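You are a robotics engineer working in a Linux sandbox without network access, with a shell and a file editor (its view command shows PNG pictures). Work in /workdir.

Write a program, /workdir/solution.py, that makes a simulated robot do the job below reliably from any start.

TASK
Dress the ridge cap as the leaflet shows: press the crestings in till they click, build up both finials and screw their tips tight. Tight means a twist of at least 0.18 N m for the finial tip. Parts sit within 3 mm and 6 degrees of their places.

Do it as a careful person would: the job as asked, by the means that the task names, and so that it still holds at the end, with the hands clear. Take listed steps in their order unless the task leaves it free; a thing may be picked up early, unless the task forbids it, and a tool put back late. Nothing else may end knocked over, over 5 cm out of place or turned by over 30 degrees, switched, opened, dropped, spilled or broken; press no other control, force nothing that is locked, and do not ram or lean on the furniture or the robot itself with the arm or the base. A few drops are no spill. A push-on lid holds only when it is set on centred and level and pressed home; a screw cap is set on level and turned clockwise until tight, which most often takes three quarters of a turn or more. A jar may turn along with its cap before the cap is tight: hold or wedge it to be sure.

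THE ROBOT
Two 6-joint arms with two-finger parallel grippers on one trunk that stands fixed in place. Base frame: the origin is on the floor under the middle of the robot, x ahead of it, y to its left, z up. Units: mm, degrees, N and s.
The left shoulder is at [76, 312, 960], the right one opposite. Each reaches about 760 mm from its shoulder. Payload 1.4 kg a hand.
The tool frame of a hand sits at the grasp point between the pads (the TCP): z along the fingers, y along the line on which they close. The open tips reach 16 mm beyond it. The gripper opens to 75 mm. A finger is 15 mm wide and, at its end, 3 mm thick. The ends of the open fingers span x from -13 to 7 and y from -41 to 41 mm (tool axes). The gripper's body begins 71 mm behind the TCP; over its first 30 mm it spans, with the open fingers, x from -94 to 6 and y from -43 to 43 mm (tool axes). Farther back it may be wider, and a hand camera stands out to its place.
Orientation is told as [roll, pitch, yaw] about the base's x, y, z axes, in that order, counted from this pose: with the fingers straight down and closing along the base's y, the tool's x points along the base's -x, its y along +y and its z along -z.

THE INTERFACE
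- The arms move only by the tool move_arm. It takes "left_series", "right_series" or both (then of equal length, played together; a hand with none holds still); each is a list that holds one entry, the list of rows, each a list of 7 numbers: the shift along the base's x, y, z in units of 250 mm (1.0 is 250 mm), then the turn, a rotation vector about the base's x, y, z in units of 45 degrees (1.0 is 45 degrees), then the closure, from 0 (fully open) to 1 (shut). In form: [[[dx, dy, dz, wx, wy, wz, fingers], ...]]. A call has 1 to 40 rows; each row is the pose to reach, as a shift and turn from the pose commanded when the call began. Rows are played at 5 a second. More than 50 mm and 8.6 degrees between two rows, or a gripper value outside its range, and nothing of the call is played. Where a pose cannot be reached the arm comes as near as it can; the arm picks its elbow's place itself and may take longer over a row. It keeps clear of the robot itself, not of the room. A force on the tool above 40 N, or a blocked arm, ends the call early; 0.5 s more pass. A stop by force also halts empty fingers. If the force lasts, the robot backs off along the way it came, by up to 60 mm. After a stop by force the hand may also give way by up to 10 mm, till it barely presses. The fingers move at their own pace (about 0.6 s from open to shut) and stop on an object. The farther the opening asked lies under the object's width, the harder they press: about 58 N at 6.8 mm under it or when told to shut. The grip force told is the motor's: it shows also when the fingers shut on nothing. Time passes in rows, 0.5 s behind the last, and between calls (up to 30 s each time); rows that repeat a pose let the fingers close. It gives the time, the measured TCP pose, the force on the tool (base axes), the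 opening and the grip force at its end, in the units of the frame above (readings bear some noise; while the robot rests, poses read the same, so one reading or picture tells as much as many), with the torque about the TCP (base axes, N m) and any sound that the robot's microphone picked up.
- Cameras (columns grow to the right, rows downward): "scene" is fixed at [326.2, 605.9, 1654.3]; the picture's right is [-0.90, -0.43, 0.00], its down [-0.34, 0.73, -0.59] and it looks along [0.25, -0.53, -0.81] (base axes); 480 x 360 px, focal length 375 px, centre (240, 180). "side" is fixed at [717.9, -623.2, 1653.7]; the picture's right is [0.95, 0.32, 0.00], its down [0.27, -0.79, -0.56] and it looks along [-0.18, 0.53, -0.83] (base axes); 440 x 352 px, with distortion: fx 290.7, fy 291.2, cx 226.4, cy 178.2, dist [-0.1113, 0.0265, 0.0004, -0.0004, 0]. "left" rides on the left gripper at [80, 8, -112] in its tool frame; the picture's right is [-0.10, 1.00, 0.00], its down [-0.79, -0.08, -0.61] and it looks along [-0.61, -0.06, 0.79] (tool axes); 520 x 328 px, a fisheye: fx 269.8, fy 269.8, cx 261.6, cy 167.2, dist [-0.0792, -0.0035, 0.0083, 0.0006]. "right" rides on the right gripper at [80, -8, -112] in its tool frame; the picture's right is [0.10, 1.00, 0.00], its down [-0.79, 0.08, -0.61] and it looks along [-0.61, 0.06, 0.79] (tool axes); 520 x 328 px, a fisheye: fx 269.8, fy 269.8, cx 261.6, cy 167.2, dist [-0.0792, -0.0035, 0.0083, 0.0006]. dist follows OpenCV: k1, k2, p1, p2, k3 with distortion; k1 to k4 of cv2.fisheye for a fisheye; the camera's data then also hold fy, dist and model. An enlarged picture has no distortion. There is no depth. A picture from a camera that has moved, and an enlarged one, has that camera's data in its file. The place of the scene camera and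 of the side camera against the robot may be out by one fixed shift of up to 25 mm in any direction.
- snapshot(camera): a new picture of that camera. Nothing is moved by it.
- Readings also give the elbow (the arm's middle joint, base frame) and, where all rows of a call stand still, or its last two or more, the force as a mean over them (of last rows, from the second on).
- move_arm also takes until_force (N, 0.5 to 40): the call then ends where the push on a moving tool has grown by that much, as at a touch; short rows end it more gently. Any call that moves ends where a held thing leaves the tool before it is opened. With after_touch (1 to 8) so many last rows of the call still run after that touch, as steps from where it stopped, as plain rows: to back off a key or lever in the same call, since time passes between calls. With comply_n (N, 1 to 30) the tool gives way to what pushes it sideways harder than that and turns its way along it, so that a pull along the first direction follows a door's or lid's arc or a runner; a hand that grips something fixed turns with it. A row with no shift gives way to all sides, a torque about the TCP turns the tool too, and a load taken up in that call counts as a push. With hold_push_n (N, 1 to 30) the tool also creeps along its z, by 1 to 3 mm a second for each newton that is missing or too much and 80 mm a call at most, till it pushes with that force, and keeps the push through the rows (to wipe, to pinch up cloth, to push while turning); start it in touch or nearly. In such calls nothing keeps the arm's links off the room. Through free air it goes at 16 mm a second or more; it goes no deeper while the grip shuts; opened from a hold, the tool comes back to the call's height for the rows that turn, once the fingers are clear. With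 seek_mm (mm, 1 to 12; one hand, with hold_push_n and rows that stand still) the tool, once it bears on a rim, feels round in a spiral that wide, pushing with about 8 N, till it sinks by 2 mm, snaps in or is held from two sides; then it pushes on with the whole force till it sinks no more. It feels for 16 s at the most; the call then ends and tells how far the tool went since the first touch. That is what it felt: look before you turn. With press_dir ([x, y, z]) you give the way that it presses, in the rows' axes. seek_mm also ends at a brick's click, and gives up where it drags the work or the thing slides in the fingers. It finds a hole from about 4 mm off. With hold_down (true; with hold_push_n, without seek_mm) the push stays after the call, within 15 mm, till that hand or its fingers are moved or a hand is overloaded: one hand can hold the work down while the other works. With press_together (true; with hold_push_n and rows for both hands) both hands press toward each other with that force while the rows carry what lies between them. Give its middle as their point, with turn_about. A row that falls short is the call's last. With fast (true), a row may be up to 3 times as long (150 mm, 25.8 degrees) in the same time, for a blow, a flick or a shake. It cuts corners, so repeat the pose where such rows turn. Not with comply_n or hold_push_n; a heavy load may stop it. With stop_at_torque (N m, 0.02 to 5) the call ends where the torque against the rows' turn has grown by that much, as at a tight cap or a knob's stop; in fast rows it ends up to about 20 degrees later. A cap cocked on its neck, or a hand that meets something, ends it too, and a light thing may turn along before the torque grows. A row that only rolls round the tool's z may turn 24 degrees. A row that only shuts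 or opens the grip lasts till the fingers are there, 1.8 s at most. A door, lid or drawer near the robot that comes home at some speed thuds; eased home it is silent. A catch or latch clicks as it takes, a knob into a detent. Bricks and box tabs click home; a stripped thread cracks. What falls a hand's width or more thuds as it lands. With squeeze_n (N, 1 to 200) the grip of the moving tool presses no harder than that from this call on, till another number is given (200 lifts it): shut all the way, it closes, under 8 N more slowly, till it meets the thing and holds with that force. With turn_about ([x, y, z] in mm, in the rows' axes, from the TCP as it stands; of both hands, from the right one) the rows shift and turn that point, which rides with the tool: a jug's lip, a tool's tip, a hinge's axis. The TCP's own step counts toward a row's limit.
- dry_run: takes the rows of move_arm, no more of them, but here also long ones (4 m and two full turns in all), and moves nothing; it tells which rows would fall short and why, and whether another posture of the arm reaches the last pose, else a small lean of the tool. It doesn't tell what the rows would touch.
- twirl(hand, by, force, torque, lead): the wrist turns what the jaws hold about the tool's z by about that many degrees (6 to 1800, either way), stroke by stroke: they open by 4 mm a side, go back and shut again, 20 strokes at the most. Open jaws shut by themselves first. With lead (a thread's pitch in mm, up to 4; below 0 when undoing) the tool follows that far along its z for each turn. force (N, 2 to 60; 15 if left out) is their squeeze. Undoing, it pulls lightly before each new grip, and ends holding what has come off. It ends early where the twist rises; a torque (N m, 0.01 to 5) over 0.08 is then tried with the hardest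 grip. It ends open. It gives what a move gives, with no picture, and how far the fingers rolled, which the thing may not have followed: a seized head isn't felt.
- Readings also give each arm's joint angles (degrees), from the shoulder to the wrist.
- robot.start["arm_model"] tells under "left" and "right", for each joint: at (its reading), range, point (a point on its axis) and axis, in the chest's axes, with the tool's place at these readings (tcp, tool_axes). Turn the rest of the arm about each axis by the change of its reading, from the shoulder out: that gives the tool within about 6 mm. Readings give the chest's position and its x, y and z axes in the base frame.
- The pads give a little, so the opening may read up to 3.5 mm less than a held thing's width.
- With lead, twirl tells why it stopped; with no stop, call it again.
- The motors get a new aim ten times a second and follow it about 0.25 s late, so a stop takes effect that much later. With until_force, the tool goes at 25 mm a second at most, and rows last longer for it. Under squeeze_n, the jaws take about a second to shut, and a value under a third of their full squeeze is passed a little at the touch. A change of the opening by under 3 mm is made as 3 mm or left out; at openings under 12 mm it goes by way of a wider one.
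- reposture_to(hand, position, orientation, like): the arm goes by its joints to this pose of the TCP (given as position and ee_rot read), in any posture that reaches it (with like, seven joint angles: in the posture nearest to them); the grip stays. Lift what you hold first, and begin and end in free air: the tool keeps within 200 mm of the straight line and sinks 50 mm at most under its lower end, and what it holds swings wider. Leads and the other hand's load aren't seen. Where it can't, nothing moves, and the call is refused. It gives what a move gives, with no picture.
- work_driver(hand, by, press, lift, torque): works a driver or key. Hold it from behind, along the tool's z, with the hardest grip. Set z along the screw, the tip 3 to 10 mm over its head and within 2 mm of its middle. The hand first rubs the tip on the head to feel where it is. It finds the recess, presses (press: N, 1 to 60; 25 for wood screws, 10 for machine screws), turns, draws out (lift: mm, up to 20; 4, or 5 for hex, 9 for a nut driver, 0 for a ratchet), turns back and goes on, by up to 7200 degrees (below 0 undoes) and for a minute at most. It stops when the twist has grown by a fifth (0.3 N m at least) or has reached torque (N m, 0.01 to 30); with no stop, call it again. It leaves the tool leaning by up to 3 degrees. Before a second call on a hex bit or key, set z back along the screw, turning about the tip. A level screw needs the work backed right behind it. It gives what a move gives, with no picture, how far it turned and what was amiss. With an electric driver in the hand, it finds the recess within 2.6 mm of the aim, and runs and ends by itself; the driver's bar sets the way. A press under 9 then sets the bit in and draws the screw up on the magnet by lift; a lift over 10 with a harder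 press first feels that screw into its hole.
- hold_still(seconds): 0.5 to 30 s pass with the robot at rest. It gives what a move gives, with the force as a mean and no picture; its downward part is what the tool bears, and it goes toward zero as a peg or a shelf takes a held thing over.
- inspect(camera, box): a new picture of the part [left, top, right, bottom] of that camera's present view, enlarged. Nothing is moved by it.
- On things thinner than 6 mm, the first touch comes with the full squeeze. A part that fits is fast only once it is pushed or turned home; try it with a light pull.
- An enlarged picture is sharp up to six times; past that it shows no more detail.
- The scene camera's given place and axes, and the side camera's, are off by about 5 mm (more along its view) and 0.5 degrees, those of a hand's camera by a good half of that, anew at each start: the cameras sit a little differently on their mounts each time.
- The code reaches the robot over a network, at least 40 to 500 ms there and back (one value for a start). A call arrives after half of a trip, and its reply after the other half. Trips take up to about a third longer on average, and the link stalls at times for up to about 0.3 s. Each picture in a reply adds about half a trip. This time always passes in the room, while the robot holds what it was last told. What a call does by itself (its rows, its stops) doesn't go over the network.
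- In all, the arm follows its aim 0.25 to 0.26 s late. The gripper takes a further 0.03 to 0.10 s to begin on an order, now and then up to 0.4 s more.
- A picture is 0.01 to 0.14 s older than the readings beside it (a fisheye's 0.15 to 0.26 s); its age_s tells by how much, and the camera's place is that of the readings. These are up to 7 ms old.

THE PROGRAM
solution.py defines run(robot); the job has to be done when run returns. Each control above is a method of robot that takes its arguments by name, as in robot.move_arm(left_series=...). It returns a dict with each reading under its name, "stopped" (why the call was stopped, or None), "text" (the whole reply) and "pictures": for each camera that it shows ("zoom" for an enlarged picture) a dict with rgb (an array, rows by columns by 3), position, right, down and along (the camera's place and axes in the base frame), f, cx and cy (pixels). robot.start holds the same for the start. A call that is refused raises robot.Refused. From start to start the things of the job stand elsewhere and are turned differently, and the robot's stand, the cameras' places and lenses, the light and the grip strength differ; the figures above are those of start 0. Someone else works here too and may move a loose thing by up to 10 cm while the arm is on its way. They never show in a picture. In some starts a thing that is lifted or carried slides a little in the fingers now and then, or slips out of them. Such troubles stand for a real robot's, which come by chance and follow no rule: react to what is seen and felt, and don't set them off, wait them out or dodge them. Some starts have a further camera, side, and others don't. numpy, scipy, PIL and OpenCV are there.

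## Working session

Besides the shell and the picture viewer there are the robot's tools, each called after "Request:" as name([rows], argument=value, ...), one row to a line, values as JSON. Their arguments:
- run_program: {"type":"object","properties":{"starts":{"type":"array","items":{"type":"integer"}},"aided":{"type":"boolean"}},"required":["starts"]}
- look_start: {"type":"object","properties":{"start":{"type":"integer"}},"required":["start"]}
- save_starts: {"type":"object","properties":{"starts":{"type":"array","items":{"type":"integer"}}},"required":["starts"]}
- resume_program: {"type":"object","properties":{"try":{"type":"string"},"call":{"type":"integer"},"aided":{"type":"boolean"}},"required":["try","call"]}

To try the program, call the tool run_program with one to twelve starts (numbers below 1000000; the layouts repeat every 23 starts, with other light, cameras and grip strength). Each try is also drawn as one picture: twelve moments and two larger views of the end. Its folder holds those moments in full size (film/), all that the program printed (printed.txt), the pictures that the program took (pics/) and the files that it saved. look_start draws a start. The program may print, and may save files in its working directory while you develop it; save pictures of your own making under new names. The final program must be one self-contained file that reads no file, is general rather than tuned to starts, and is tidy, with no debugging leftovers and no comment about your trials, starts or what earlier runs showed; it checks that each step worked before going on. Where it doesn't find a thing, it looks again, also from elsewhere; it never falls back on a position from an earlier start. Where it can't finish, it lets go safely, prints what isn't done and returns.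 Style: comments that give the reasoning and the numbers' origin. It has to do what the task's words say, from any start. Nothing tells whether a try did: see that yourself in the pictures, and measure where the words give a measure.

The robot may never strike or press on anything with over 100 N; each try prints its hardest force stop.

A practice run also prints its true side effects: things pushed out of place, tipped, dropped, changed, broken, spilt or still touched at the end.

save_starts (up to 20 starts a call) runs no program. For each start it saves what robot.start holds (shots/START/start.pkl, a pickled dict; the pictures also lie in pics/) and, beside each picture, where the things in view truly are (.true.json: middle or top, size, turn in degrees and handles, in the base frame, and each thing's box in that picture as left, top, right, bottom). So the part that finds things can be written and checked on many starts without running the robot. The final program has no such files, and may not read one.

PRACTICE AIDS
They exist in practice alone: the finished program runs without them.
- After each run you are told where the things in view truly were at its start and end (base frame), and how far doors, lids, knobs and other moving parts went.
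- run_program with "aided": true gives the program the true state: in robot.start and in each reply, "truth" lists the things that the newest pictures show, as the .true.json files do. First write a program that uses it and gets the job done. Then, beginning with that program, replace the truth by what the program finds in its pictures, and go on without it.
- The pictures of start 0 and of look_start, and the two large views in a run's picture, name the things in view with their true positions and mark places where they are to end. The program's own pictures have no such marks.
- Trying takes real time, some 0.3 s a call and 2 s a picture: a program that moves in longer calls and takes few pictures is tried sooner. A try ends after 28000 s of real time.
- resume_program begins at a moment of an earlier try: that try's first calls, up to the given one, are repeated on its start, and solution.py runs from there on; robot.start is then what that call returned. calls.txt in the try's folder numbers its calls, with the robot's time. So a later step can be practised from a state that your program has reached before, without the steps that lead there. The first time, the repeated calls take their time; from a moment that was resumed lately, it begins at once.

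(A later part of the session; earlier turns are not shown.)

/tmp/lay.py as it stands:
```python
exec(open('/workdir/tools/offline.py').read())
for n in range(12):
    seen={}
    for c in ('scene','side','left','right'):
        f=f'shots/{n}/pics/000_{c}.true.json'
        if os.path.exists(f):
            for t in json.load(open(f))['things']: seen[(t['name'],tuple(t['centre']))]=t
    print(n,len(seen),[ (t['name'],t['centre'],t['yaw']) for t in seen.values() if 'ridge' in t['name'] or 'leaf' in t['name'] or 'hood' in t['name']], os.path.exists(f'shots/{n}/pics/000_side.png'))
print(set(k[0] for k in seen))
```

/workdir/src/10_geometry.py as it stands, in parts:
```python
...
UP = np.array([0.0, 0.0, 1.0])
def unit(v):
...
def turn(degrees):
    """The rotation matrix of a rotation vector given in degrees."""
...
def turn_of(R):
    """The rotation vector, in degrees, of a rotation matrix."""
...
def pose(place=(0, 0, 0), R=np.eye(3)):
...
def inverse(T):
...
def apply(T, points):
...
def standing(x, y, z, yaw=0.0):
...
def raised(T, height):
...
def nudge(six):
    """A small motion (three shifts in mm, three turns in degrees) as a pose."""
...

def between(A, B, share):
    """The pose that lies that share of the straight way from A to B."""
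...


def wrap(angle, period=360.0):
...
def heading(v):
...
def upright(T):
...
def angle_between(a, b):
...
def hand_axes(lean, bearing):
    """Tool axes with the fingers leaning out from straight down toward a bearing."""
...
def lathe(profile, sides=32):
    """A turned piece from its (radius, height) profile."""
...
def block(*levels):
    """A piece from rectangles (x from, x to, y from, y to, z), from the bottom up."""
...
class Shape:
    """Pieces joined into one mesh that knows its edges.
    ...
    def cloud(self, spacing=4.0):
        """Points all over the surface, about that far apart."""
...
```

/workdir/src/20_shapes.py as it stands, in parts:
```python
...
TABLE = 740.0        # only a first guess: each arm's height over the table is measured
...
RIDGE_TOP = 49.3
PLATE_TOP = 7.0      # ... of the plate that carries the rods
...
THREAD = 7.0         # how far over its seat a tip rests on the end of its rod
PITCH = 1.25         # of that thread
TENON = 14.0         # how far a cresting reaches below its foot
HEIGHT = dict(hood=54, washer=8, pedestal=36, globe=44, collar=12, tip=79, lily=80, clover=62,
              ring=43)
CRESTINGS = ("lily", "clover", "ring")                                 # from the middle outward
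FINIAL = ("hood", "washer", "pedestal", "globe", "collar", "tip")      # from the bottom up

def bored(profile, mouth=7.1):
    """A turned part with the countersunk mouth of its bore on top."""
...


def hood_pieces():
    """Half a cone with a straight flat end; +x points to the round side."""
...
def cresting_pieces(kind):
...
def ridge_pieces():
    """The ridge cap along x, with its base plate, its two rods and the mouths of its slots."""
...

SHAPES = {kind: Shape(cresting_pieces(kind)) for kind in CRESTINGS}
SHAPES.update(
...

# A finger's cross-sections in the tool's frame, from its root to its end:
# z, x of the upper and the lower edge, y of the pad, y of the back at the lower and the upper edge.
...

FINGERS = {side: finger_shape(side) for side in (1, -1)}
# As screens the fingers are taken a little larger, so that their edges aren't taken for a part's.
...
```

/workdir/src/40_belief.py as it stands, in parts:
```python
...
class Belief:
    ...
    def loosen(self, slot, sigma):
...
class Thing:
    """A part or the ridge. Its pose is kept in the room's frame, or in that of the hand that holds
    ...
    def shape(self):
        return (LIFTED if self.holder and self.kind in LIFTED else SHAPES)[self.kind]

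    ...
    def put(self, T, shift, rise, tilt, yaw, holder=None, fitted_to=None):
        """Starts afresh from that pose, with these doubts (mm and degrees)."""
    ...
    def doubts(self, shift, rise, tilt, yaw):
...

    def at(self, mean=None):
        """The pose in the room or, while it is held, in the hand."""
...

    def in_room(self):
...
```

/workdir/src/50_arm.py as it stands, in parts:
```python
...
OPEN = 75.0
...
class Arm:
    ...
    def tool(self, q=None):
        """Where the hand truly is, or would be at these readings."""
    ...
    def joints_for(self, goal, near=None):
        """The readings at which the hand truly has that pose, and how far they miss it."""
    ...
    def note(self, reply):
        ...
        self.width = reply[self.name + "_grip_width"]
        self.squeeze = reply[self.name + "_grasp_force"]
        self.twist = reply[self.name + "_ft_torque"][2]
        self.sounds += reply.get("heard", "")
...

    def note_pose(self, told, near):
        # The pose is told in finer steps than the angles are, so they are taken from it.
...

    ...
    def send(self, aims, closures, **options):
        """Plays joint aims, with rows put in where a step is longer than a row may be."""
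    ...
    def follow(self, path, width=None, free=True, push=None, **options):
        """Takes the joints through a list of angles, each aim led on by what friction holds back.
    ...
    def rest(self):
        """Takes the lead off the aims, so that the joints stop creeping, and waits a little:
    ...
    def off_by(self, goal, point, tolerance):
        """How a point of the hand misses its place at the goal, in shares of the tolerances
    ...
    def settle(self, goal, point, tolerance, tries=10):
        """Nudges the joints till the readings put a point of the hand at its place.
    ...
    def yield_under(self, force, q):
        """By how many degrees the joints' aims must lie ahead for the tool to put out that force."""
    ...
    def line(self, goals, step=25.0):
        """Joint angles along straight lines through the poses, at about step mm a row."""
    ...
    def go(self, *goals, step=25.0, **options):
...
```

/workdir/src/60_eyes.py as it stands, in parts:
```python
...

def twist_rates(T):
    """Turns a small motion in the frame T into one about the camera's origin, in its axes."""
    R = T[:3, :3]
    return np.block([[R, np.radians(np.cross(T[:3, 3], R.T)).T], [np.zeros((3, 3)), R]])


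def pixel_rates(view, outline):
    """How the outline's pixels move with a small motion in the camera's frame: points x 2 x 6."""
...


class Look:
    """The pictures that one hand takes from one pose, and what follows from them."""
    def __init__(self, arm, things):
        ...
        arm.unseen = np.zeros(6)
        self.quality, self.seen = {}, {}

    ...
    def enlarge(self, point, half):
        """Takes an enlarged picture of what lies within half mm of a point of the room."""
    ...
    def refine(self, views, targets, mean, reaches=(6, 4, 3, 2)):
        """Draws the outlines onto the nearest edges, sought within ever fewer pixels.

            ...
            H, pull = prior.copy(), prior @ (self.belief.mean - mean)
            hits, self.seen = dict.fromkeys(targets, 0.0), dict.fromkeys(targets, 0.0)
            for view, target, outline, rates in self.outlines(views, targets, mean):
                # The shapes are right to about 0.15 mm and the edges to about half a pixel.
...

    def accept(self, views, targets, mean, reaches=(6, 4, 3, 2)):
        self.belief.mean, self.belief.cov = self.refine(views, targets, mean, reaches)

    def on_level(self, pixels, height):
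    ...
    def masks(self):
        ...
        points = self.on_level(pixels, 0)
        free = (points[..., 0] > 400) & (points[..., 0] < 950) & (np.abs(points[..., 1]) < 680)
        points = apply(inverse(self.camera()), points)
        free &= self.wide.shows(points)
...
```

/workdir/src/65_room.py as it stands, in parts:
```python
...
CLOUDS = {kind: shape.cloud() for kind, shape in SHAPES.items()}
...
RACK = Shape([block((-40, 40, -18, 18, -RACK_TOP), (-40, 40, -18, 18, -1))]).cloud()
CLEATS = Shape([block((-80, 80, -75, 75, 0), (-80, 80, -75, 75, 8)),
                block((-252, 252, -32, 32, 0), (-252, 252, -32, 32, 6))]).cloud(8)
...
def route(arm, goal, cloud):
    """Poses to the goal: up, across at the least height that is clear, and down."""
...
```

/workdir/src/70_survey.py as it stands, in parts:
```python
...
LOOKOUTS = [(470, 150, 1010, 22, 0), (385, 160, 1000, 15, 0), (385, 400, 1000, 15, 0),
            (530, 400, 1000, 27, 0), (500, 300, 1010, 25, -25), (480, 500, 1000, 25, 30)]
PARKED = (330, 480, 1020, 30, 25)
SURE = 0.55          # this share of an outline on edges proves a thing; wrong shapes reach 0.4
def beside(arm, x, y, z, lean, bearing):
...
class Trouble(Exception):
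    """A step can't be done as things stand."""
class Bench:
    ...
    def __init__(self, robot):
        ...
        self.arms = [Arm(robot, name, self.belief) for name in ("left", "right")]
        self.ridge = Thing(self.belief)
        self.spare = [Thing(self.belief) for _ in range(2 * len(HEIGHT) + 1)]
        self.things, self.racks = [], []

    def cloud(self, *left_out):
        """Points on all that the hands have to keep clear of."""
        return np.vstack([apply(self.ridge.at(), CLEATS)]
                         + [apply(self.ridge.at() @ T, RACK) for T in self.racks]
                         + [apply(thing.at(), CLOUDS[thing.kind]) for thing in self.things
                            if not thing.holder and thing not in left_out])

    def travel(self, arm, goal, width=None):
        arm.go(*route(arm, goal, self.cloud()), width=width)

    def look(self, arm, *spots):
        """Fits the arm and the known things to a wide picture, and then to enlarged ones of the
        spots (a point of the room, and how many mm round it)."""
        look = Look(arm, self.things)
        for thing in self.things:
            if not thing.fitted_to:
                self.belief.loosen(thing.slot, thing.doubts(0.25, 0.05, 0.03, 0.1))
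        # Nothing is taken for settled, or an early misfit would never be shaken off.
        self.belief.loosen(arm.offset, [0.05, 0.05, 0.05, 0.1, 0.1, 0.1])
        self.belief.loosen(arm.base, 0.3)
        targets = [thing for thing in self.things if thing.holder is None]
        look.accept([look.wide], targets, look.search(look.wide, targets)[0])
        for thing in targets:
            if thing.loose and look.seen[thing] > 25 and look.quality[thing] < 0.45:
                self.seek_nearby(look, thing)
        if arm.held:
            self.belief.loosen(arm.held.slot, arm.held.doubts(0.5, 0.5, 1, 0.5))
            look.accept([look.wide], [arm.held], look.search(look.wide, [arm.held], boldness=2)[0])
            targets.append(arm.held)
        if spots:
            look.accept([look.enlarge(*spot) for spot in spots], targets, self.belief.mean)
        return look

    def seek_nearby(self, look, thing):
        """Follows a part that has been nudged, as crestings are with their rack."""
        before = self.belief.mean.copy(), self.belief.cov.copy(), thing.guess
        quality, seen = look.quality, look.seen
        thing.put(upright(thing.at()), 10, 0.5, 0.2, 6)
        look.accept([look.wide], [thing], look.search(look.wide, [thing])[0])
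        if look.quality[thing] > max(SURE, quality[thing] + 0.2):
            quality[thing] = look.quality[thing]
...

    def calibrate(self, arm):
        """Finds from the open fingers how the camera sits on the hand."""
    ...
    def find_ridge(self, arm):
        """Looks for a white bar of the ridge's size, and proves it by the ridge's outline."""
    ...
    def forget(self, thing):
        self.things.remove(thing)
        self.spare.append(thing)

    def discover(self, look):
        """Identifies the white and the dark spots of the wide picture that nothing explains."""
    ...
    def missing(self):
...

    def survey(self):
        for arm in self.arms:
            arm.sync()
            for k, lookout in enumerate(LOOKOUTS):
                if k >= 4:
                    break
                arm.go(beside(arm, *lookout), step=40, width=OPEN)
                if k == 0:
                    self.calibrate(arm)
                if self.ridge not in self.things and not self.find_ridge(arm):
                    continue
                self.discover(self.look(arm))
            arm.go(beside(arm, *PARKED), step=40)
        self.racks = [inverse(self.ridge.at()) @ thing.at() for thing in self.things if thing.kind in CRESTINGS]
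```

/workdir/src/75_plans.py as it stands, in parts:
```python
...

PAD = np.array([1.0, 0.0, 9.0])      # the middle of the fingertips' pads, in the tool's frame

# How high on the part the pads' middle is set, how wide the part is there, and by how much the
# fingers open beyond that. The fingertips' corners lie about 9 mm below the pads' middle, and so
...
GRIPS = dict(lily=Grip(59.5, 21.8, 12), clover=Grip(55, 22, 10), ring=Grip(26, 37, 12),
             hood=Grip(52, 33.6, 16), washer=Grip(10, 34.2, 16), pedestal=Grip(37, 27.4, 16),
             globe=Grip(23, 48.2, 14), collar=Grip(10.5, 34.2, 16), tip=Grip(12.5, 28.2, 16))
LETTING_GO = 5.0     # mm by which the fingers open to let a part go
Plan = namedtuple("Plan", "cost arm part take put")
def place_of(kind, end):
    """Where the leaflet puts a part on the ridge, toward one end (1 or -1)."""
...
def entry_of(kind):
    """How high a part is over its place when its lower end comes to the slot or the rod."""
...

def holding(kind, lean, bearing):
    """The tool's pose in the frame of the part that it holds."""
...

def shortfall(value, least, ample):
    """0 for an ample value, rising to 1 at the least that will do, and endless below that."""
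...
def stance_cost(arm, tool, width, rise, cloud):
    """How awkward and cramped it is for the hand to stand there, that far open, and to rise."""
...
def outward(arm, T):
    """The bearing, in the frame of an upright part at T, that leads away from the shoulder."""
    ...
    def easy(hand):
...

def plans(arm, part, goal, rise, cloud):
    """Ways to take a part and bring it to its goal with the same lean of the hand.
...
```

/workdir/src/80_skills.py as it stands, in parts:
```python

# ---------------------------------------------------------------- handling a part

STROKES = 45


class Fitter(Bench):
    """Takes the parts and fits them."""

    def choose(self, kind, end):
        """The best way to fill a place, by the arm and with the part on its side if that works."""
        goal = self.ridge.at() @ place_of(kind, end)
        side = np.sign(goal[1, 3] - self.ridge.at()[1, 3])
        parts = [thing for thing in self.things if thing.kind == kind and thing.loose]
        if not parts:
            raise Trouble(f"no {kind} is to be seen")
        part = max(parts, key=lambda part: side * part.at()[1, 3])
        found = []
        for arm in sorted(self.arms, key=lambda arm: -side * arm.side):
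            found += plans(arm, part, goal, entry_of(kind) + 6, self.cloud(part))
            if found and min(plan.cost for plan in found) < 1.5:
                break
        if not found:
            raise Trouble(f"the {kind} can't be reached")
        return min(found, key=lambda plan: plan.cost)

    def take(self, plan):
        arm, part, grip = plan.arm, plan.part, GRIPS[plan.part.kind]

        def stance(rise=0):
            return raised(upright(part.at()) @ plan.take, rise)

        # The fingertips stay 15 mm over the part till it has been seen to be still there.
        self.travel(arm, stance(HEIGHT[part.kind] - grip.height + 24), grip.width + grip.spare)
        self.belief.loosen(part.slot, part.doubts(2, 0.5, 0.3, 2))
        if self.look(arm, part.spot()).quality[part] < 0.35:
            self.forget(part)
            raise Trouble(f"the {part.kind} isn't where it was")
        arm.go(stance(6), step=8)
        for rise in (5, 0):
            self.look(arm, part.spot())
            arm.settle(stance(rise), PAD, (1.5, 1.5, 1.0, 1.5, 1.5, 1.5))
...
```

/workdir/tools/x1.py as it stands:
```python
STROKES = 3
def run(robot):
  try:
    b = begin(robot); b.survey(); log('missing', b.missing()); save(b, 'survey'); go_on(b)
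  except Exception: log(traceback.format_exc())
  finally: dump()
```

View /workdir/v/m.png

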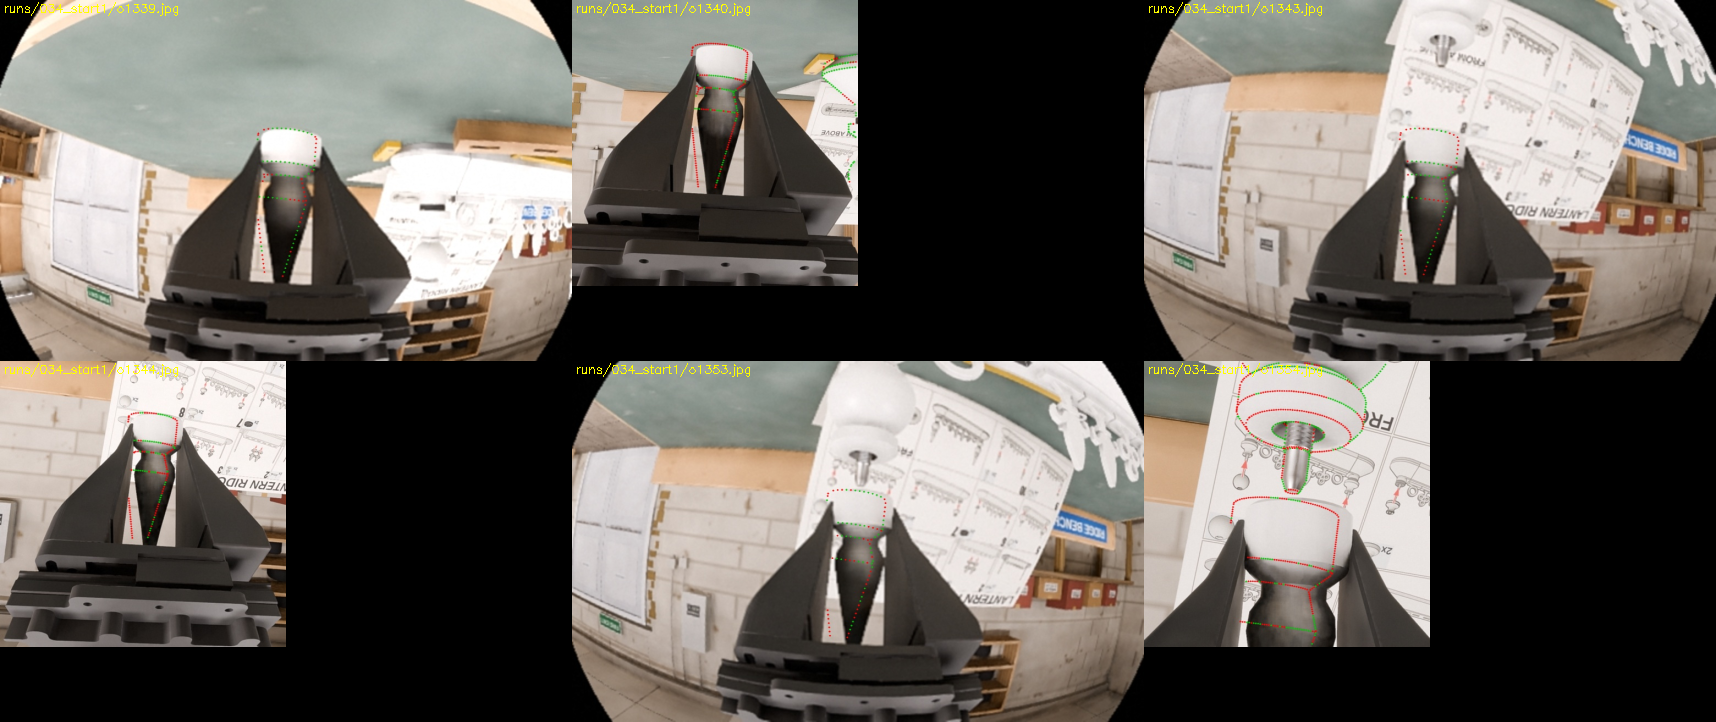

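```bash
cd /workdir && PYTHONPATH=tools python3 - <<'E'
from ed import *
# ---- shapes
cut('src/20_shapes.py','SHAPES = {kind: Shape(cresting','# A finger\'s cross','''PIECES = {kind: cresting_pieces(kind) for kind in CRESTINGS}
PIECES.update(
    hood=hood_pieces(),
    washer=[bored([(16.2, 0), (17.1, 0.9), (17.1, 7.1), (16.2, 8)])],
    pedestal=[bored([(24.1, 0), (24.1, 9), (15.8, 15), (12.1, 19.1), (10.5, 29.1), (13.2, 31.8), (13.7, 36)])],
    globe=[bored([(24.1 * np.cos(a), 22 + 24.1 * np.sin(a))
                  for a in np.linspace(-1, 1, 15) * np.arcsin(22 / 24.1)])],
    collar=[bored([(14.2, 0), (17.1, 2.6), (17.1, 8.7), (14.2, 12)])],
    tip=[lathe([(14.1, 0), (14.1, 14.9), (8.6, 19.9), (11.9, 30.4), (3.6, 70.2), (4.7, 73.2), (4.7, 76.9),
                (3.4, 79)])])
SHAPES = {kind: Shape(pieces, tone=-1 if kind == "washer" else 1) for kind, pieces in PIECES.items()}
SHAPES["ridge"] = Shape(ridge_pieces(), tone=[0, 1, 0, 0] + 6 * [-1])

# In the hand a cresting also shows its tenon, and the fingers' shade can make any part look dark.
TENON_PIECE = block((-12.5, 12.5, -2.5, 2.5, -TENON), (-15, 15, -3.9, 3.9, -10), (-15, 15, -3.9, 3.9, 1))
LIFTED = {kind: Shape(pieces + [TENON_PIECE] * (kind in CRESTINGS), tone=0) for kind, pieces in PIECES.items()}

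''')
sub('src/20_shapes.py','''FINGERS = {side''','''PAD = np.array([1.0, 0.0, 9.0])      # the middle of the fingertips' pads, in the tool's frame
FINGERS = {side''')
sub('src/75_plans.py','''PAD = np.array([1.0, 0.0, 9.0])      # the middle of the fingertips' pads, in the tool's frame

''','')
# ---- geometry
cut('src/60_eyes.py','def twist_rates(T):','def pixel_rates','')
sub('src/10_geometry.py','''def between(A, B, share):''','''def twist_rates(T):
    """Turns a small motion of the frame T into one about the origin, in the outer axes."""
    R = T[:3, :3]
    return np.block([[R, np.radians(np.cross(T[:3, 3], R.T)).T], [np.zeros((3, 3)), R]])


def between(A, B, share):''')
# ---- belief
sub('src/40_belief.py','''(LIFTED if self.holder and self.kind in LIFTED else SHAPES)''','''(LIFTED if self.holder else SHAPES)''')
sub('src/40_belief.py','''    def at(self, mean=None):''','''    def may_slide(self, shift, swing):
        """Allows for a slide between the pads and a swing about them; the jaws prevent the rest."""
        rates = twist_rates(inverse(self.guess) @ pose(PAD))
        rates *= (shift, 0.1 * shift, shift, 0.3 * swing, swing, 0.3 * swing)
        self.belief.cov[np.ix_(self.slot, self.slot)] += rates @ rates.T

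    def at(self, mean=None):''')
# ---- survey
cut('src/70_survey.py','    def cloud(self, *left_out):','    def calibrate(self, arm):','''    def cloud(self, *left_out):
        """Points on all that the hands have to keep clear of."""
        racks = [self.ridge.at() @ T for T in self.emptied]
        racks += [thing.at() for thing in self.things if thing.loose and thing.kind in CRESTINGS]
        return np.vstack([apply(self.ridge.at(), CLEATS)] + [apply(T, RACK) for T in racks]
                         + [apply(thing.at(), CLOUDS[thing.kind]) for thing in self.things
                            if not thing.holder and thing not in left_out])

    def travel(self, arm, goal, width=None):
        for _ in range(3):
            if arm.go(*route(arm, goal, self.cloud()), width=width):
                return
            if arm.held:
                self.check_grip(arm)
        if np.linalg.norm(arm.tool()[:3, 3] - goal[:3, 3]) > 15:
            raise Trouble(f"the {arm.name} arm is held up")

    def check_grip(self, arm):
        if not arm.holding():
            raise Trouble(f"the {arm.held.kind} isn't in the hand")

    def look(self, arm, *spots):
        """Fits the arm and the known things to a wide picture, and then to enlarged ones of the
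        spots (a point of the room, and how many mm round it)."""
        look = Look(arm, self.things)
        for thing in self.things:
            if thing.holder is arm:
                thing.may_slide(0.7, 1)
            elif not thing.fitted_to:
                self.belief.loosen(thing.slot, thing.doubts(0.25, 0.05, 0.03, 0.1))
        # Nothing is taken for settled, or an early misfit would never be shaken off.
        self.belief.loosen(arm.offset, [0.05, 0.05, 0.05, 0.1, 0.1, 0.1])
        self.belief.loosen(arm.base, 0.3)
        targets = [thing for thing in self.things if thing.holder is None]
        look.accept([look.wide], targets, look.search(look.wide, targets)[0])
        if arm.held:
            look.accept([look.wide], [arm.held], look.search(look.wide, [arm.held], boldness=2)[0])
            targets.append(arm.held)
        for thing in targets:
            if (thing.loose or thing.holder) and look.seen[thing] > 25 and look.proof[thing] < 0.45:
                self.seek_nearby(look, thing)
        if spots:
            look.accept([look.enlarge(*spot) for spot in spots], targets, self.belief.mean)
        return look

    def seek_nearby(self, look, thing):
        """Follows a part that has slid in the fingers or been nudged on the table."""
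        before = self.belief.mean.copy(), self.belief.cov.copy(), thing.guess
        if thing.holder:
            thing.may_slide(6, 10)
        else:
            thing.put(thing.at(), 10, 0.5, 0.2, 6)
        mean = look.refine([look.wide], [thing], look.search(look.wide, [thing])[0])[0]
        if look.quality[thing] > max(SURE, look.proof[thing] + 0.2):
            look.accept([look.wide], [thing], mean, (3, 2))
        else:
            self.belief.mean, self.belief.cov, thing.guess = before

''')
sub('src/70_survey.py','''        self.ridge = Thing(self.belief)
''','''        self.arms[0].other, self.arms[1].other = self.arms[::-1]
        self.ridge = Thing(self.belief)
''')
sub('src/70_survey.py','self.things, self.racks = [], []','self.things, self.emptied = [], []')
sub('src/70_survey.py','''        self.things.remove(thing)
''','''        self.things.remove(thing)
        thing.holder = thing.fitted_to = None
''')
cut('src/70_survey.py','    def survey(self):',None,'''    def survey(self):
        """Each arm finds how its camera sits, and then where it stands among the things."""
        for arm in self.arms:
            calibrated = False
            for k, lookout in enumerate(LOOKOUTS):
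                if k >= 4 and self.ridge in self.things:
                    break
                arm.go(beside(arm, *lookout), step=40, width=OPEN)
                calibrated = calibrated or self.calibrate(arm)
                if self.ridge in self.things or self.find_ridge(arm):
                    self.discover(self.look(arm))
            arm.go(beside(arm, *PARKED), step=40)
        if self.ridge not in self.things:
            raise Trouble("the ridge cap isn't to be seen")

    def search(self, kind, arms):
        """Goes from lookout to lookout till both parts of a kind are known."""
        for lookouts, arm in product((LOOKOUTS[:4], LOOKOUTS[4:]), arms):
            for lookout in lookouts:
                if kind in self.missing():
                    self.travel(arm, beside(arm, *lookout), OPEN)
                    self.discover(self.look(arm))
            self.park(arm)

    def park(self, arm):
        if np.linalg.norm((arm.tool() - beside(arm, *PARKED))[:3, 3]) > 40:
            self.travel(arm, beside(arm, *PARKED))
''')
# ---- eyes
sub('src/60_eyes.py','self.quality, self.seen = {}, {}','self.quality, self.seen, self.proof = {}, {}, {}')
sub('src/60_eyes.py','''            hits, self.seen = dict.fromkeys(targets, 0.0), dict.fromkeys(targets, 0.0)
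''','''            hits = dict.fromkeys(targets, 0.0)
            self.seen.update(hits)
''')
sub('src/60_eyes.py','''        self.belief.mean, self.belief.cov = self.refine(views, targets, mean, reaches)
''','''        """Refines and believes. self.proof keeps each target's best quality in any picture."""
        self.belief.mean, self.belief.cov = self.refine(views, targets, mean, reaches)
        for target in targets:
            self.proof[target] = max(self.proof.get(target, 0), self.quality[target])
''')
sub('src/50_arm.py','''    def note_pose(self, told, near):''','''    def holding(self):
        # The pads give so much that a part can read 6 mm thinner than it is.
        return self.width > 3 and self.squeeze > 3

    def note_pose(self, told, near):''')
E
python3 - <<'E'
import pickle,numpy as np
for r in ('034_start1','034_start2'):
    M=pickle.load(open(f'/workdir/runs/{r}/moves.pkl','rb'))
    print([(m['n'],m['held'],m['w']) for m in M if m['held'] and m['w']<15][:12])
E
grep -n "squeeze\|grasp" runs/03[0-3]*/log.txt | head -3; grep -h "ENTER\|LOWER" runs/034_start2/log.txt | sed 's/  */ /g' | cut -c1-140 | tail -22
```

```text
[(363, 'clover', 0.0), (364, 'clover', 0.0), (365, 'clover', 0.0), (366, 'clover', 0.0)]
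[(471, 'hood', 0.0)]
runs/032_start0/log.txt:57:left_grasp_force: 58.1
runs/032_start0/log.txt:65:right_grasp_force: 0.1
[378 410s] ENTER ring off [ 1.49 -2.63 2.14] [-0.52 0.09 0.28] F [1.9, -0.4, 1.3] w 36.0 J3 60 TRUE [668.0, 75.0, 809.0] yaw -90.0 tilt 2 z 
[429 465s] ENTER ring off [-0.39 -1.33 2.21] [0.26 0.39 0.15] F [-4.7, -1.3, 0.3] w 36.0 J3 78 
[690 776s] ENTER hood off [ 2.21 -0.44 162.02] [ 0.36 -0.26 -0.15] F [0.3, 1.5, 2.1] w 30.8 J3 86 TRUE [669.0, -243.0, 939.0] yaw -89.0 tilt
[695 788s] LOWER hood off [ 1.43 0.01 -0.98] [-0.39 -0.41 -0.13] F [0.3, 0.6, 0.3] w 30.8 J3 95 TRUE [670.0, -242.0, 775.0] yaw -89.0 tilt 0
[746 851s] ENTER washer off [ 1.56 0.85 95.16] [ 1.27 -0.68 0.18] F [0.9, -0.2, 0.9] w 32.0 J3 44 TRUE [669.0, 128.0, 902.0] yaw 111.0 tilt 
[747 856s] LOWER washer off [-1.72 1.46 -5.48] [ 0.97 -0.31 -0.15] F [0.5, 0.8, 1.2] w 32.0 J3 58 TRUE [671.0, 127.0, 803.0] yaw 111.0 tilt 
[896 1055s] ENTER washer off [ 0.33 1.15 106.82] [ 0.54 -0.48 -0.22] F [1.5, 0.9, 2.3] w 31.6 J3 61 TRUE [669.0, -228.0, 915.0] yaw -57.0 ti
[898 1064s] LOWER washer off [0.45 2.45 3.36] [ 0.25 -0.42 -0.3 ] F [-3.9, -0.2, 5.5] w 31.5 J3 72 TRUE [671.0, -228.0, 813.0] yaw -56.0 til
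[944 1142s] ENTER pedestal off [-0.11 -0.81 93.23] [ 0.33 -0.12 -0.01] F [1.3, -0.5, 1.4] w 23.0 J3 63 TRUE [669.0, 128.0, 921.0] yaw 137.0 
[946 1150s] LOWER pedestal off [-0.72 -1.79 2.41] [-0.19 0.02 -0.03] F [3.3, -2.0, -1.0] w 23.0 J3 73 TRUE [670.0, 128.0, 830.0] yaw 137.0 t
[1009 1245s] ENTER pedestal off [-1.04 -0.17 89.48] [-0.87 0.03 -0.06] F [-3.2, 0.4, -1.2] w 24.5 J3 60 TRUE [669.0, -229.0, 920.0] yaw -69.
[1010 1254s] LOWER pedestal off [ 0.55 1.01 -2.12] [-0.36 0.08 -0.03] F [-0.5, -0.9, 1.5] w 24.5 J3 74 TRUE [671.0, -229.0, 828.0] yaw -68.0
[1138 1417s] ENTER globe off [-0.1 1.76 64.02] [ 0.03 -0.24 -0.15] F [0.5, -0.2, 1.3] w 45.6 J3 67 TRUE [671.0, -228.0, 934.0] yaw -84.0 til
[1139 1424s] LOWER globe off [-0.47 1.04 -1.84] [-0.65 -0.18 0.02] F [-2.1, -0.7, 1.7] w 45.6 J3 75 TRUE [671.0, -227.0, 868.0] yaw -84.0 ti
[1213 1530s] ENTER collar off [ 1.14 1.82 14.75] [ 0.72 -0.35 0.14] F [1.5, 0.1, 1.1] w 31.3 J3 45 TRUE [668.0, 128.0, 911.0] yaw 43.0 tilt 
[1215 1535s] LOWER collar off [ 1.65 1.85 -9.6 ] [ 0.81 -0.43 0.08] F [-0.8, -0.2, -0.1] w 31.3 J3 50 TRUE [668.0, 128.0, 886.0] yaw 43.0 ti
[1289 1627s] ENTER collar off [-0.72 1.17 21.06] [0.67 0.04 0.21] F [4.7, 0.4, 0.9] w 30.8 J3 64 TRUE [669.0, -227.0, 916.0] yaw -65.0 tilt 
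[1290 1633s] LOWER collar off [ 0.16 2.01 -1.43] [ 0.49 -0.04 0.09] F [-0.5, 0.5, 2.7] w 30.8 J3 67 TRUE [671.0, -228.0, 896.0] yaw -65.0 ti
[1354 1746s] ENTER tip off [-1.31 0.39 7.52] [ 0.02 -0.11 -0.16] F [-1.7, 0.9, 1.7] w 25.0 J3 41 TRUE [669.0, 128.0, 949.0] yaw -167.0 tilt 
[1356 1757s] LOWER tip off [0.19 2.02 6.54] [ 0.02 -0.11 -0.07] F [-2.0, 0.6, 7.5] w 25.0 J3 43 TRUE [669.0, 128.0, 949.0] yaw -167.0 tilt 0
[1424 1926s] ENTER tip off [1.54 0.98 8.41] [ 0.1 -0.49 -0.39] F [3.8, 0.7, 0.9] w 25.3 J3 64 
[1426 1938s] LOWER tip off [-1.03 3.29 3.68] [0.74 0.05 0.06] F [4.1, -1.1, 2.5] w 25.3 J3 65 
```

```bash
cd /workdir && PYTHONPATH=tools python3 - <<'E'
from ed import *
sub('src/50_arm.py','''        # The pads give so much that a part can read 6 mm thinner than it is.
        return self.width > 3 and self.squeeze > 3
''','''        """Whether the shut fingers have more between them than a bare rod."""
        return self.width > 8.5
''')
sub('src/50_arm.py','''        self.squeeze = reply[self.name + "_grasp_force"]
''','')
cut('src/75_plans.py','def holding(kind','def shortfall','''def holding(kind, lean, bearing, short=0.0):
    """The tool's pose in the frame of the part that it holds.

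    A short grip stops that many mm before the part's axis. It goes with the largest leans, so it
    is also set higher, to keep the camera off the table.
    """
    R = hand_axes(lean, bearing)
    return pose(GRIPS[kind].height * UP - R @ PAD + turn((0, 0, bearing)) @ (-short, 0, 0.4 * short), R)


''')
cut('src/75_plans.py','def plans(arm',None,'''def plans(arm, part, goal, cloud):
    """Ways to take a part and bring it to its goal with the same lean of the hand.

    Only the hood has a front, so only it must be held from the same side at both ends.
    """
    kind, grip = part.kind, GRIPS[part.kind]
    for lean in np.arange(30, 70, 2.5):
        takes = stances(arm, kind, upright(part.at()), lean, grip.width + grip.spare, 15, cloud)
        puts = takes and stances(arm, kind, goal, lean, grip.width + LETTING_GO, entry_of(kind) + 6, cloud)
        for a, b in product(takes, puts):
            if a == b or kind != "hood":
                yield Plan(takes[a] + puts[b] + 0.01 * lean, arm, part,
                           holding(kind, lean, a), holding(kind, lean, b))


def cheapest(options):
    """Of options that begin with their cost, the best one that will do at all."""
    return min((option for option in options if option[0] < np.inf), key=lambda option: option[0], default=None)


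def easiest_hold(arm, part, cloud):
    """The plan for just lifting a finial's part, if need be with the fingertips alone."""
    T, grip = upright(part.at()), GRIPS[part.kind]
    hands = ((short, holding(part.kind, lean, outward(arm, T) + swing, short))
             for short, lean, swing in product((0, 5, 10), np.arange(35, 71, 2.5), range(-45, 46, 5)))
    return cheapest(Plan(stance_cost(arm, T @ hand, grip.width + grip.spare, 15, cloud) + 0.05 * short,
                         arm, part, hand, hand) for short, hand in hands)


def spots_for(arm, kind, hand, goal, visited, cloud):
    """Costs and poses at which a part, held that way, can be set down to be taken again for its goal.

    It should keep away from where the camera hangs, 137 mm nearer to the shoulder, when the hand
    is at the visited places.
    """
    shoulder, grip = arm.points[0] * (1, 1, 0), GRIPS[kind]
    visited = np.array(visited) * (1, 1, 0)
    cameras = visited - 137 * unit(visited - shoulder)
    size = np.linalg.norm(SHAPES[kind].corners[:, :2], axis=1).max()
    for radius, bearing in product(range(450, 700, 30), range(-50, 51, 5)):
        place = shoulder + turn((0, 0, bearing)) @ (radius, 0, 0)
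        room = np.linalg.norm(cloud[:, :2] - place[:2], axis=1).min() - size
        if room < 15 or not on_work_area(place, size + 20):
            continue
        cost = (shortfall(room, 10, 40) + np.linalg.norm(place[:2] - goal[:2, 3]) / 400
                + 2 * np.exp(-np.square(cameras - place).sum(1) / (size + 30) ** 2).sum())
        for swing in range(-40, 41, 20):
            T = standing(*place[:2], TABLE, bearing + swing - heading(hand[:3, 2]))
            askew = wrap(outward(arm, T) - outward(arm, goal)) / 60 if kind == "hood" else 0
            yield cost + askew ** 2 + stance_cost(arm, T @ hand, grip.width + grip.spare, 15, cloud), T
''')
sub('src/60_eyes.py','''        free = (points[..., 0] > 400) & (points[..., 0] < 950) & (np.abs(points[..., 1]) < 680)
''','''        free = on_work_area(points)
''')
sub('src/20_shapes.py','''def bored(profile''','''def on_work_area(points, margin=0):
    """Whether points lie over the part of the mat that the arms can reach."""
    return (np.abs(points[..., :2] - (675, 0)) < np.array([275, 680]) - margin).all(-1)


def bored(profile''')
open('src/80_skills.py','w').write('''
# ---------------------------------------------------------------- handling a part

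STROKES = 45         # about twice as many as the thread's 5.6 turns take
AWKWARD = 3.5        # a plan that costs more than this is worth making room for


class Fitter(Bench):
    """Takes the parts and fits them."""

    # ------------------------------------------------------------ taking and setting down

    def take(self, plan, proof):
        """Grips a part, once that share of its outline has shown it to be there, and lifts it."""
        arm, part, grip = plan.arm, plan.part, GRIPS[plan.part.kind]
        planned = part.at()

        def stance(rise=0):
            return raised(upright(part.at()) @ plan.take, rise)

        def sight():
            if self.look(arm, part.spot()).proof[part] < proof:
                self.forget(part)
                raise Trouble(f"the {part.kind} isn't where it was")
            if np.linalg.norm((part.at() - planned)[:3, 3]) > 15:
                raise Trouble(f"the {part.kind} has moved")

        # The fingertips stay 15 mm over the part till it has been seen to be still there.
        self.travel(arm, stance(HEIGHT[part.kind] - grip.height + 24), grip.width + grip.spare)
        self.belief.loosen(part.slot, part.doubts(2, 0.5, 0.3, 2))
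        sight()
        arm.go(stance(6), step=8)
        for rise in (5, 0, 0, 0):
            sight()
            if arm.settle(stance(rise), PAD, (1.5, 1.5, 1.0, 1.5, 1.5, 1.5)) < 1.7 and rise == 0:
                break
        else:
            raise Trouble(f"the hand doesn't come to rest at the {part.kind}")
        if part.kind in CRESTINGS:
            self.emptied.append(inverse(self.ridge.at()) @ part.at())
        arm.grip(0)
        # The jaws centre the part and square it up. A round or two-faced one counts as turned the
        # way in which it will be set down.
        off = inverse(arm.tool()) @ stance()
        off = nudge(np.r_[off[:3, 3], turn_of(off)] * (1, 0, 1, 0, 1, 0))
        part.put(off @ inverse(plan.put), 0.3, 0.3, 0.5, 0.5, holder=arm)
        part.may_slide(1.2, 1)
        arm.held, arm.sounds = part, ""
        self.check_grip(arm)
        arm.go(raised(arm.tool(), 45), step=8, free=False, push=0.5 * UP)
        self.check_grip(arm)
        self.look(arm, part.spot(15))

    def let_go(self, arm):
        part, grip = arm.held, GRIPS[arm.held.kind]
        arm.rest()
        arm.grip(grip.width + (LETTING_GO if part.kind in CRESTINGS else grip.spare))
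        arm.held = None

    def back_off(self, arm):
        T = arm.tool()
        arm.go(pose(-35 * T[:3, 2]) @ T, pose(-60 * T[:3, 2] + 10 * UP) @ T, step=8)

    def set_down(self, arm, goal):
        """Stands the finial's part that is in the hand on a free spot, handy for its goal."""
        part = arm.held
        visited = [thing.at()[:3, 3] for thing in self.loose()] + [goal[:3, 3]]
        spot = cheapest(spots_for(arm, part.kind, inverse(part.at()), goal, visited, self.cloud()))
        if not spot:
            raise Trouble(f"there is no room for the {part.kind}")
        self.travel(arm, raised(spot[1], 20) @ inverse(part.at()))
        self.look(arm, part.spot(15))
        self.check_grip(arm)
        arm.go(spot[1] @ inverse(part.at()), step=4, free=False, push=-UP)
        x, y, _ = part.in_room()[:3, 3]
        yaw = heading(part.in_room()[:3, 0])
        self.let_go(arm)
        part.put(standing(x, y, TABLE, yaw), 3, 0.5, 0.2, 3)
        self.back_off(arm)
        self.look(arm, part.spot())

    # ------------------------------------------------------------ making room

    def loose(self, *kinds):
        return [thing for thing in self.things if thing.loose and thing.kind in (kinds or FINIAL)]

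    def nearest_first(self, T):
        return sorted(self.arms, key=lambda arm: np.linalg.norm(T[:3, 3] - arm.points[0]))

    def choose(self, parts, goal):
        """The best way to fill a place, by the nearest arm and with the first part if that is easy."""
        best = None
        for part, arm in product(parts, self.nearest_first(goal)):
            best = cheapest([*plans(arm, part, goal, self.cloud(part)), *filter(None, [best])])
            if best and best.cost < 1.5:
                break
        return best

    def most_in_the_way(self, plan, goal=None):
        tools = [plan.part.at() @ plan.take] + ([] if goal is None else [goal @ plan.put])
        return max((other for other in self.loose() if other is not plan.part), default=plan.part,
                   key=lambda other: sum(stance_cost(plan.arm, T, OPEN, 0, apply(other.at(), CLOUDS[other.kind]))
                                         for T in tools))

    def make_way(self, part, goal, proof):
        """Moves a neighbour that keeps the hand from a part or its goal, or else the part itself:
        nearer, or turned the better way."""
        bare = self.cloud(part, *self.loose())
        plan = cheapest(plans(self.nearest_first(goal)[0], part, goal, bare))
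        if plan and plan.cost < AWKWARD:
            part = self.most_in_the_way(plan, goal)
        for _ in range(3 if part.kind in FINIAL else 0):
            arm = self.nearest_first(part.at())[0]
            plan = easiest_hold(arm, part, self.cloud(part))
            if plan:
                self.take(plan, proof)
                end = np.sign((inverse(self.ridge.at()) @ goal)[0, 3])
                self.set_down(arm, self.ridge.at() @ place_of(part.kind, end))
                return True
            plan = easiest_hold(arm, part, bare)
            if not plan:
                break
            part = self.most_in_the_way(plan)
        return False

    def fetch(self, kind, end, proof):
        """Gets a part into a hand that can fit it, and returns that arm."""
        for moves_left in range(4, -1, -1):
            goal = self.ridge.at() @ place_of(kind, end)
            self.search(kind, self.nearest_first(goal))
            parts = sorted(self.loose(kind), key=lambda part: -end * (inverse(self.ridge.at()) @ part.at())[0, 3])
            if not parts:
                raise Trouble(f"no {kind} is to be seen")
            plan = self.choose(parts, goal)
            if plan and plan.cost < AWKWARD or not moves_left or not self.make_way(parts[0], goal, proof):
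                break
        if not plan:
            raise Trouble(f"the {kind} can't be reached")
        self.take(plan, proof)
        return plan.arm

    # ------------------------------------------------------------ fitting

    def over(self, arm, place, height):
        """The hand's pose with its part at that height over a place on the ridge."""
        return raised(self.ridge.at() @ place, height) @ inverse(arm.held.at())

    def off_place(self, thing, place):
        """How far a part is from a place on the ridge: along it, across it and upward."""
        return (inverse(self.ridge.at()) @ thing.in_room() - place)[:3, 3]

    def height(self, arm, place):
        self.check_grip(arm)
        return self.off_place(arm.held, place)[2]

    def line_up(self, arm, place, height, tolerance, half=35):
        """Looks and corrects till a picture shows the part's lower end over its place."""
        part = arm.held
        lower_end = (0, 0, part.shape.corners[:, 2].min())
        for _ in range(8):
            self.check_grip(arm)
            self.look(arm, (apply(part.in_room(), lower_end), half))
            goal, point = self.over(arm, place, height), apply(part.at(), lower_end)
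            if np.abs(arm.off_by(goal, point, tolerance)[0]).max() < 1:
                return
            arm.settle(goal, point, 0.8 * np.array(tolerance), tries=4)

    def enter(self, arm, place):
        """Brings the tenon into its slot, or the bore onto its rod."""
        part, entry = arm.held, entry_of(arm.held.kind)
        self.travel(arm, self.over(arm, place, entry + 18))
        self.check_grip(arm)
        self.look(arm, part.spot(20))
        for _ in range(5):
            arm.go(self.over(arm, place, entry + 7), step=5)
            self.line_up(arm, place, entry + 6, (1.1, 1.1, 3.5, 1.5, 1.5, 1.5))
            arm.go(self.over(arm, place, entry - 10), step=3, free=False)
            # The arm is so soft that the least rubbing stops it, so it may need a light push.
            for force in (1.5, 3) if part.kind in CRESTINGS else (1, 2):
                if self.height(arm, place) > entry - 7:
                    arm.follow([arm.joints_for(self.over(arm, place, entry - 10))[0]], free=False, push=-force * UP)
            if self.height(arm, place) < entry - 6:
                return
        raise Trouble(f"the {part.kind} won't go in")

    def press(self, arm, place):
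        """Presses a cresting straight down, harder each time, till it clicks.

        The aims that make a straight push lie 10 mm ahead of the hand for each newton, so it takes
        long rows to build it up. A push along a plain line would go sideways and tip the ridge.
        """
        def clicked():
            return "snap" in arm.sounds or "click" in arm.sounds

        if not clicked():
            arm.follow(arm.line([self.over(arm, place, 2)], 3), free=False, push=-3 * UP)
        seated = arm.q
        for force in (22, 28, 34, 39, 39):
            if not clicked():
                self.check_grip(arm)
                aims = [seated + arm.yield_under(-f * UP, seated) for f in (6, 6, force, force, 0, 0)]
                arm.send(aims, [1] * len(aims), fast=True)
        if not clicked():
            raise Trouble(f"the {arm.held.kind} doesn't click")

    def lower(self, arm, place):
        """Slides a part down its rod till it rests."""
        if arm.held.kind == "hood":
            # Its flat end passes the ridge's end with 1 mm to spare, so it has to be square to it.
            above = RIDGE_TOP - PLATE_TOP + 8
            arm.go(self.over(arm, place, above), step=8, free=False)
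            self.line_up(arm, place, above, (2, 2, 5, 1, 1, 0.7), 70)
        arm.go(self.over(arm, place, 0), step=8, free=False)
        if self.height(arm, place) > 2:
            arm.follow([arm.joints_for(self.over(arm, place, 0))[0]], free=False, push=-1.5 * UP)
        if self.height(arm, place) > 12:
            raise Trouble(f"the {arm.held.kind} sticks on its rod")

    def screw(self, arm, tip, place):
        """Turns a tip down its thread, stroke by stroke, till it is tight."""
        width = GRIPS["tip"].width + GRIPS["tip"].spare
        stroke = longest_stroke(arm, upright(tip.at()), self.cloud(tip))

        def poses(hands):
            return [upright(tip.at()) @ hand for hand in hands]

        def nearest():
            return int(np.argmin([np.linalg.norm(turn_of(T @ inverse(arm.tool()))) for T in poses(stroke)]))

        def measure():
            self.belief.loosen(tip.slot, [0, 0, 1, 0, 0, 0])
            self.look(arm, (apply(tip.at(), (0, 0, 5)), 30))
            return self.off_place(tip, place)[2]

        for count in range(STROKES):
            arm.go(*poses(stroke[nearest()::-1]), step=50)
            if count % 3 == 0:
                measure()
            arm.settle(poses(stroke)[0], PAD, (2, 2, 1.5, 2, 2, 3), tries=3)
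            arm.grip(0)
            if not arm.holding():
                arm.grip(width)
                self.forget(tip)
                raise Trouble("the tip isn't on its rod")
            tight = (not arm.go(*poses(stroke[1:]), step=50, free=False, stop_at_torque=0.2)
                     and self.tighten(arm, poses(stroke[nearest():])))
            tip.guess = raised(tip.guess, -PITCH * 8 * nearest() / 360)
            if tight:
                arm.rest()
            arm.grip(width)
            if tight and measure() < 1.5:
                return
        raise Trouble("the tip doesn't get tight")

    def tighten(self, arm, arc):
        """Goes on along the arc in small steps, and tells whether the tip got tight.

        The joints' friction adds up to 0.11 N m to the reading, so 0.32 leaves more than the 0.18 asked.
        """
        firm = 0
        for A, B in zip(arc, arc[1:]):
            for share in (0.5, 1):
                arm.go(between(A, B, share), step=50, free=False)
                firm += arm.twist > 0.32
                if firm == 3 or arm.twist > 0.48:
                    return True
        return False

    def fit(self, kind, end, proof):
        place = place_of(kind, end)
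        arm = next((arm for arm in self.arms if arm.held), None) or self.fetch(kind, end, proof)
        part = arm.held
        self.enter(arm, place)
        if kind in CRESTINGS:
            self.press(arm, place)
        else:
            self.lower(arm, place)
        self.let_go(arm)
        if kind == "tip":
            part.put(raised(place, THREAD), 0.4, 2, 0.3, 0.5, fitted_to=self.ridge)
            self.screw(arm, part, place)
        else:
            part.put(place, 0.4, 0.5, 0.3, 0.5, fitted_to=self.ridge)
        self.back_off(arm)
        self.look(arm, part.spot(20))
        self.park(arm)

    def recover(self, place):
        """Brings the hands up clear. A part that has left its hand has to be found anew."""
        for arm in self.arms:
            part = arm.held
            if part and not arm.holding():
                arm.grip(GRIPS[part.kind].width + GRIPS[part.kind].spare)
                arm.held = None
                self.forget(part)
            if arm.held and np.linalg.norm(self.off_place(part, place)[:2]) < 10:
                arm.go(self.over(arm, place, entry_of(part.kind) + 18), step=8, free=False, push=UP)

    def fill(self, kind, end):
        for attempt in range(5):
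            try:
                # A part that is found again where it seemed to be gone is just hard to make out.
                return self.fit(kind, end, proof=0.25 if attempt else 0.45)
            except Trouble as trouble:
                if attempt == 4:
                    raise
                print(f"Trying again: {trouble}.")
                self.recover(place_of(kind, end))
''')
open('src/90_job.py','w').write('''

def run(robot):
    fitter = Fitter(robot)
    to_do = list(product(CRESTINGS + FINIAL, (1, -1)))
    try:
        fitter.survey()
        while to_do:
            fitter.fill(*to_do[0])
            to_do.pop(0)
        print("The ridge cap is dressed and both tips are tight.")
    except Trouble as trouble:
        print(f"Stopped: {trouble}. Not fitted: {', '.join(kind for kind, _ in to_do)}.")
''')
E
cat > /tmp/pl.py <<'E'
exec(open('/workdir/tools/lay.py').read())
class Dry(Fitter):
    def search(s,*a): pass
    def take(s,plan,proof): s.last=plan; s.out.append('%s%s:%.1f/%.0f'%(plan.part.kind[:2],plan.arm.name[0],plan.cost,angle_between(plan.take[:3,2],-UP))); plan.part.was=plan.part.at(); plan.part.put(inverse(plan.put),1,1,1,1,holder=plan.arm); plan.arm.held=plan.part
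    def set_down(s,arm,goal):
        part=arm.held; visited=[t.at()[:3,3] for t in s.loose()]+[goal[:3,3]]
        spot=cheapest(spots_for(arm,part.kind,inverse(part.at()),goal,visited,s.cloud()))
        if not spot: raise Trouble('no room')
        s.out.append('SHIFT(%d,%d>%d,%d c%.1f)'%(*part.was[:2,3],*spot[1][:2,3],spot[0])); part.put(spot[1],1,1,1,1); arm.held=None
for a in sys.argv[1:]:
    n,seed=map(int,a.split('/')); b=layout(n,seed,Dry); b.out=[]; t0=time.time()
    for kind in CRESTINGS+FINIAL:
        for end in (1,-1):
            part=max(b.loose(kind),key=lambda t:end*t.at()[1,3])
            if not(seed and kind in CRESTINGS):
              try: arm=b.fetch(kind,end,0); part=arm.held; arm.held=None
              except Trouble as e: b.out.append(kind.upper()+'%d! %s'%(end,e))
            for arm in b.arms: arm.held=None
            part.put(place_of(kind,end),1,1,1,1,fitted_to=b.ridge)
    print(a,'%.0fs'%(time.time()-t0),' '.join(o for i,o in enumerate(b.out) if 'SHIFT' in o or '!' in o or float(o[4:].split('/')[0])>2.2 or 'SHIFT' in ''.join(b.out[max(i-1,0):i+2])),flush=True)
E
sed -i '/b.racks=/d' tools/lay.py
(python3 /tmp/pl.py 0/0 4/0 9/0 0/1 1/1 2/1 3/1 4/1 > /tmp/a.txt 2>&1 &  python3 /tmp/pl.py 5/1 6/1 7/1 8/1 9/1 10/1 11/1 6/2 > /tmp/b.txt 2>&1; wait); cat /tmp/a.txt /tmp/b.txt
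```

```text
0/0 66s tir:0.0/35 SHIFT(571,-466>657,-352 c0.3) war:1.8/50
4/0 49s hor:3.2/70 SHIFT(803,-446>495,-97 c2.2) hor:0.8/60
9/0 54s hor:2.2/68 SHIFT(804,-410>709,-414 c1.0) hor:0.8/60 war:2.3/50
0/1 47s 
1/1 49s hol:1.5/68 SHIFT(804,294>502,-9 c1.0) hol:0.8/60
2/1 55s hol:1.7/68 SHIFT(808,322>750,299 c0.8) hol:0.9/63
3/1 109s til:0.0/38 SHIFT(654,358>549,71 c0.4) til:0.0/35 SHIFT(549,71>549,71 c0.4) til:0.0/35 SHIFT(549,71>549,71 c0.4) til:0.0/35 SHIFT(549,71>549,71 c0.4) hol:5.1/68
4/1 41s 
5/1 48s hor:1.4/68 SHIFT(796,-410>747,-360 c0.9) hor:0.9/60
6/1 39s wal:2.3/50
7/1 41s hor:2.4/65
8/1 43s 
9/1 51s 
10/1 45s 
11/1 44s 
6/2 45s hol:2.7/65
```

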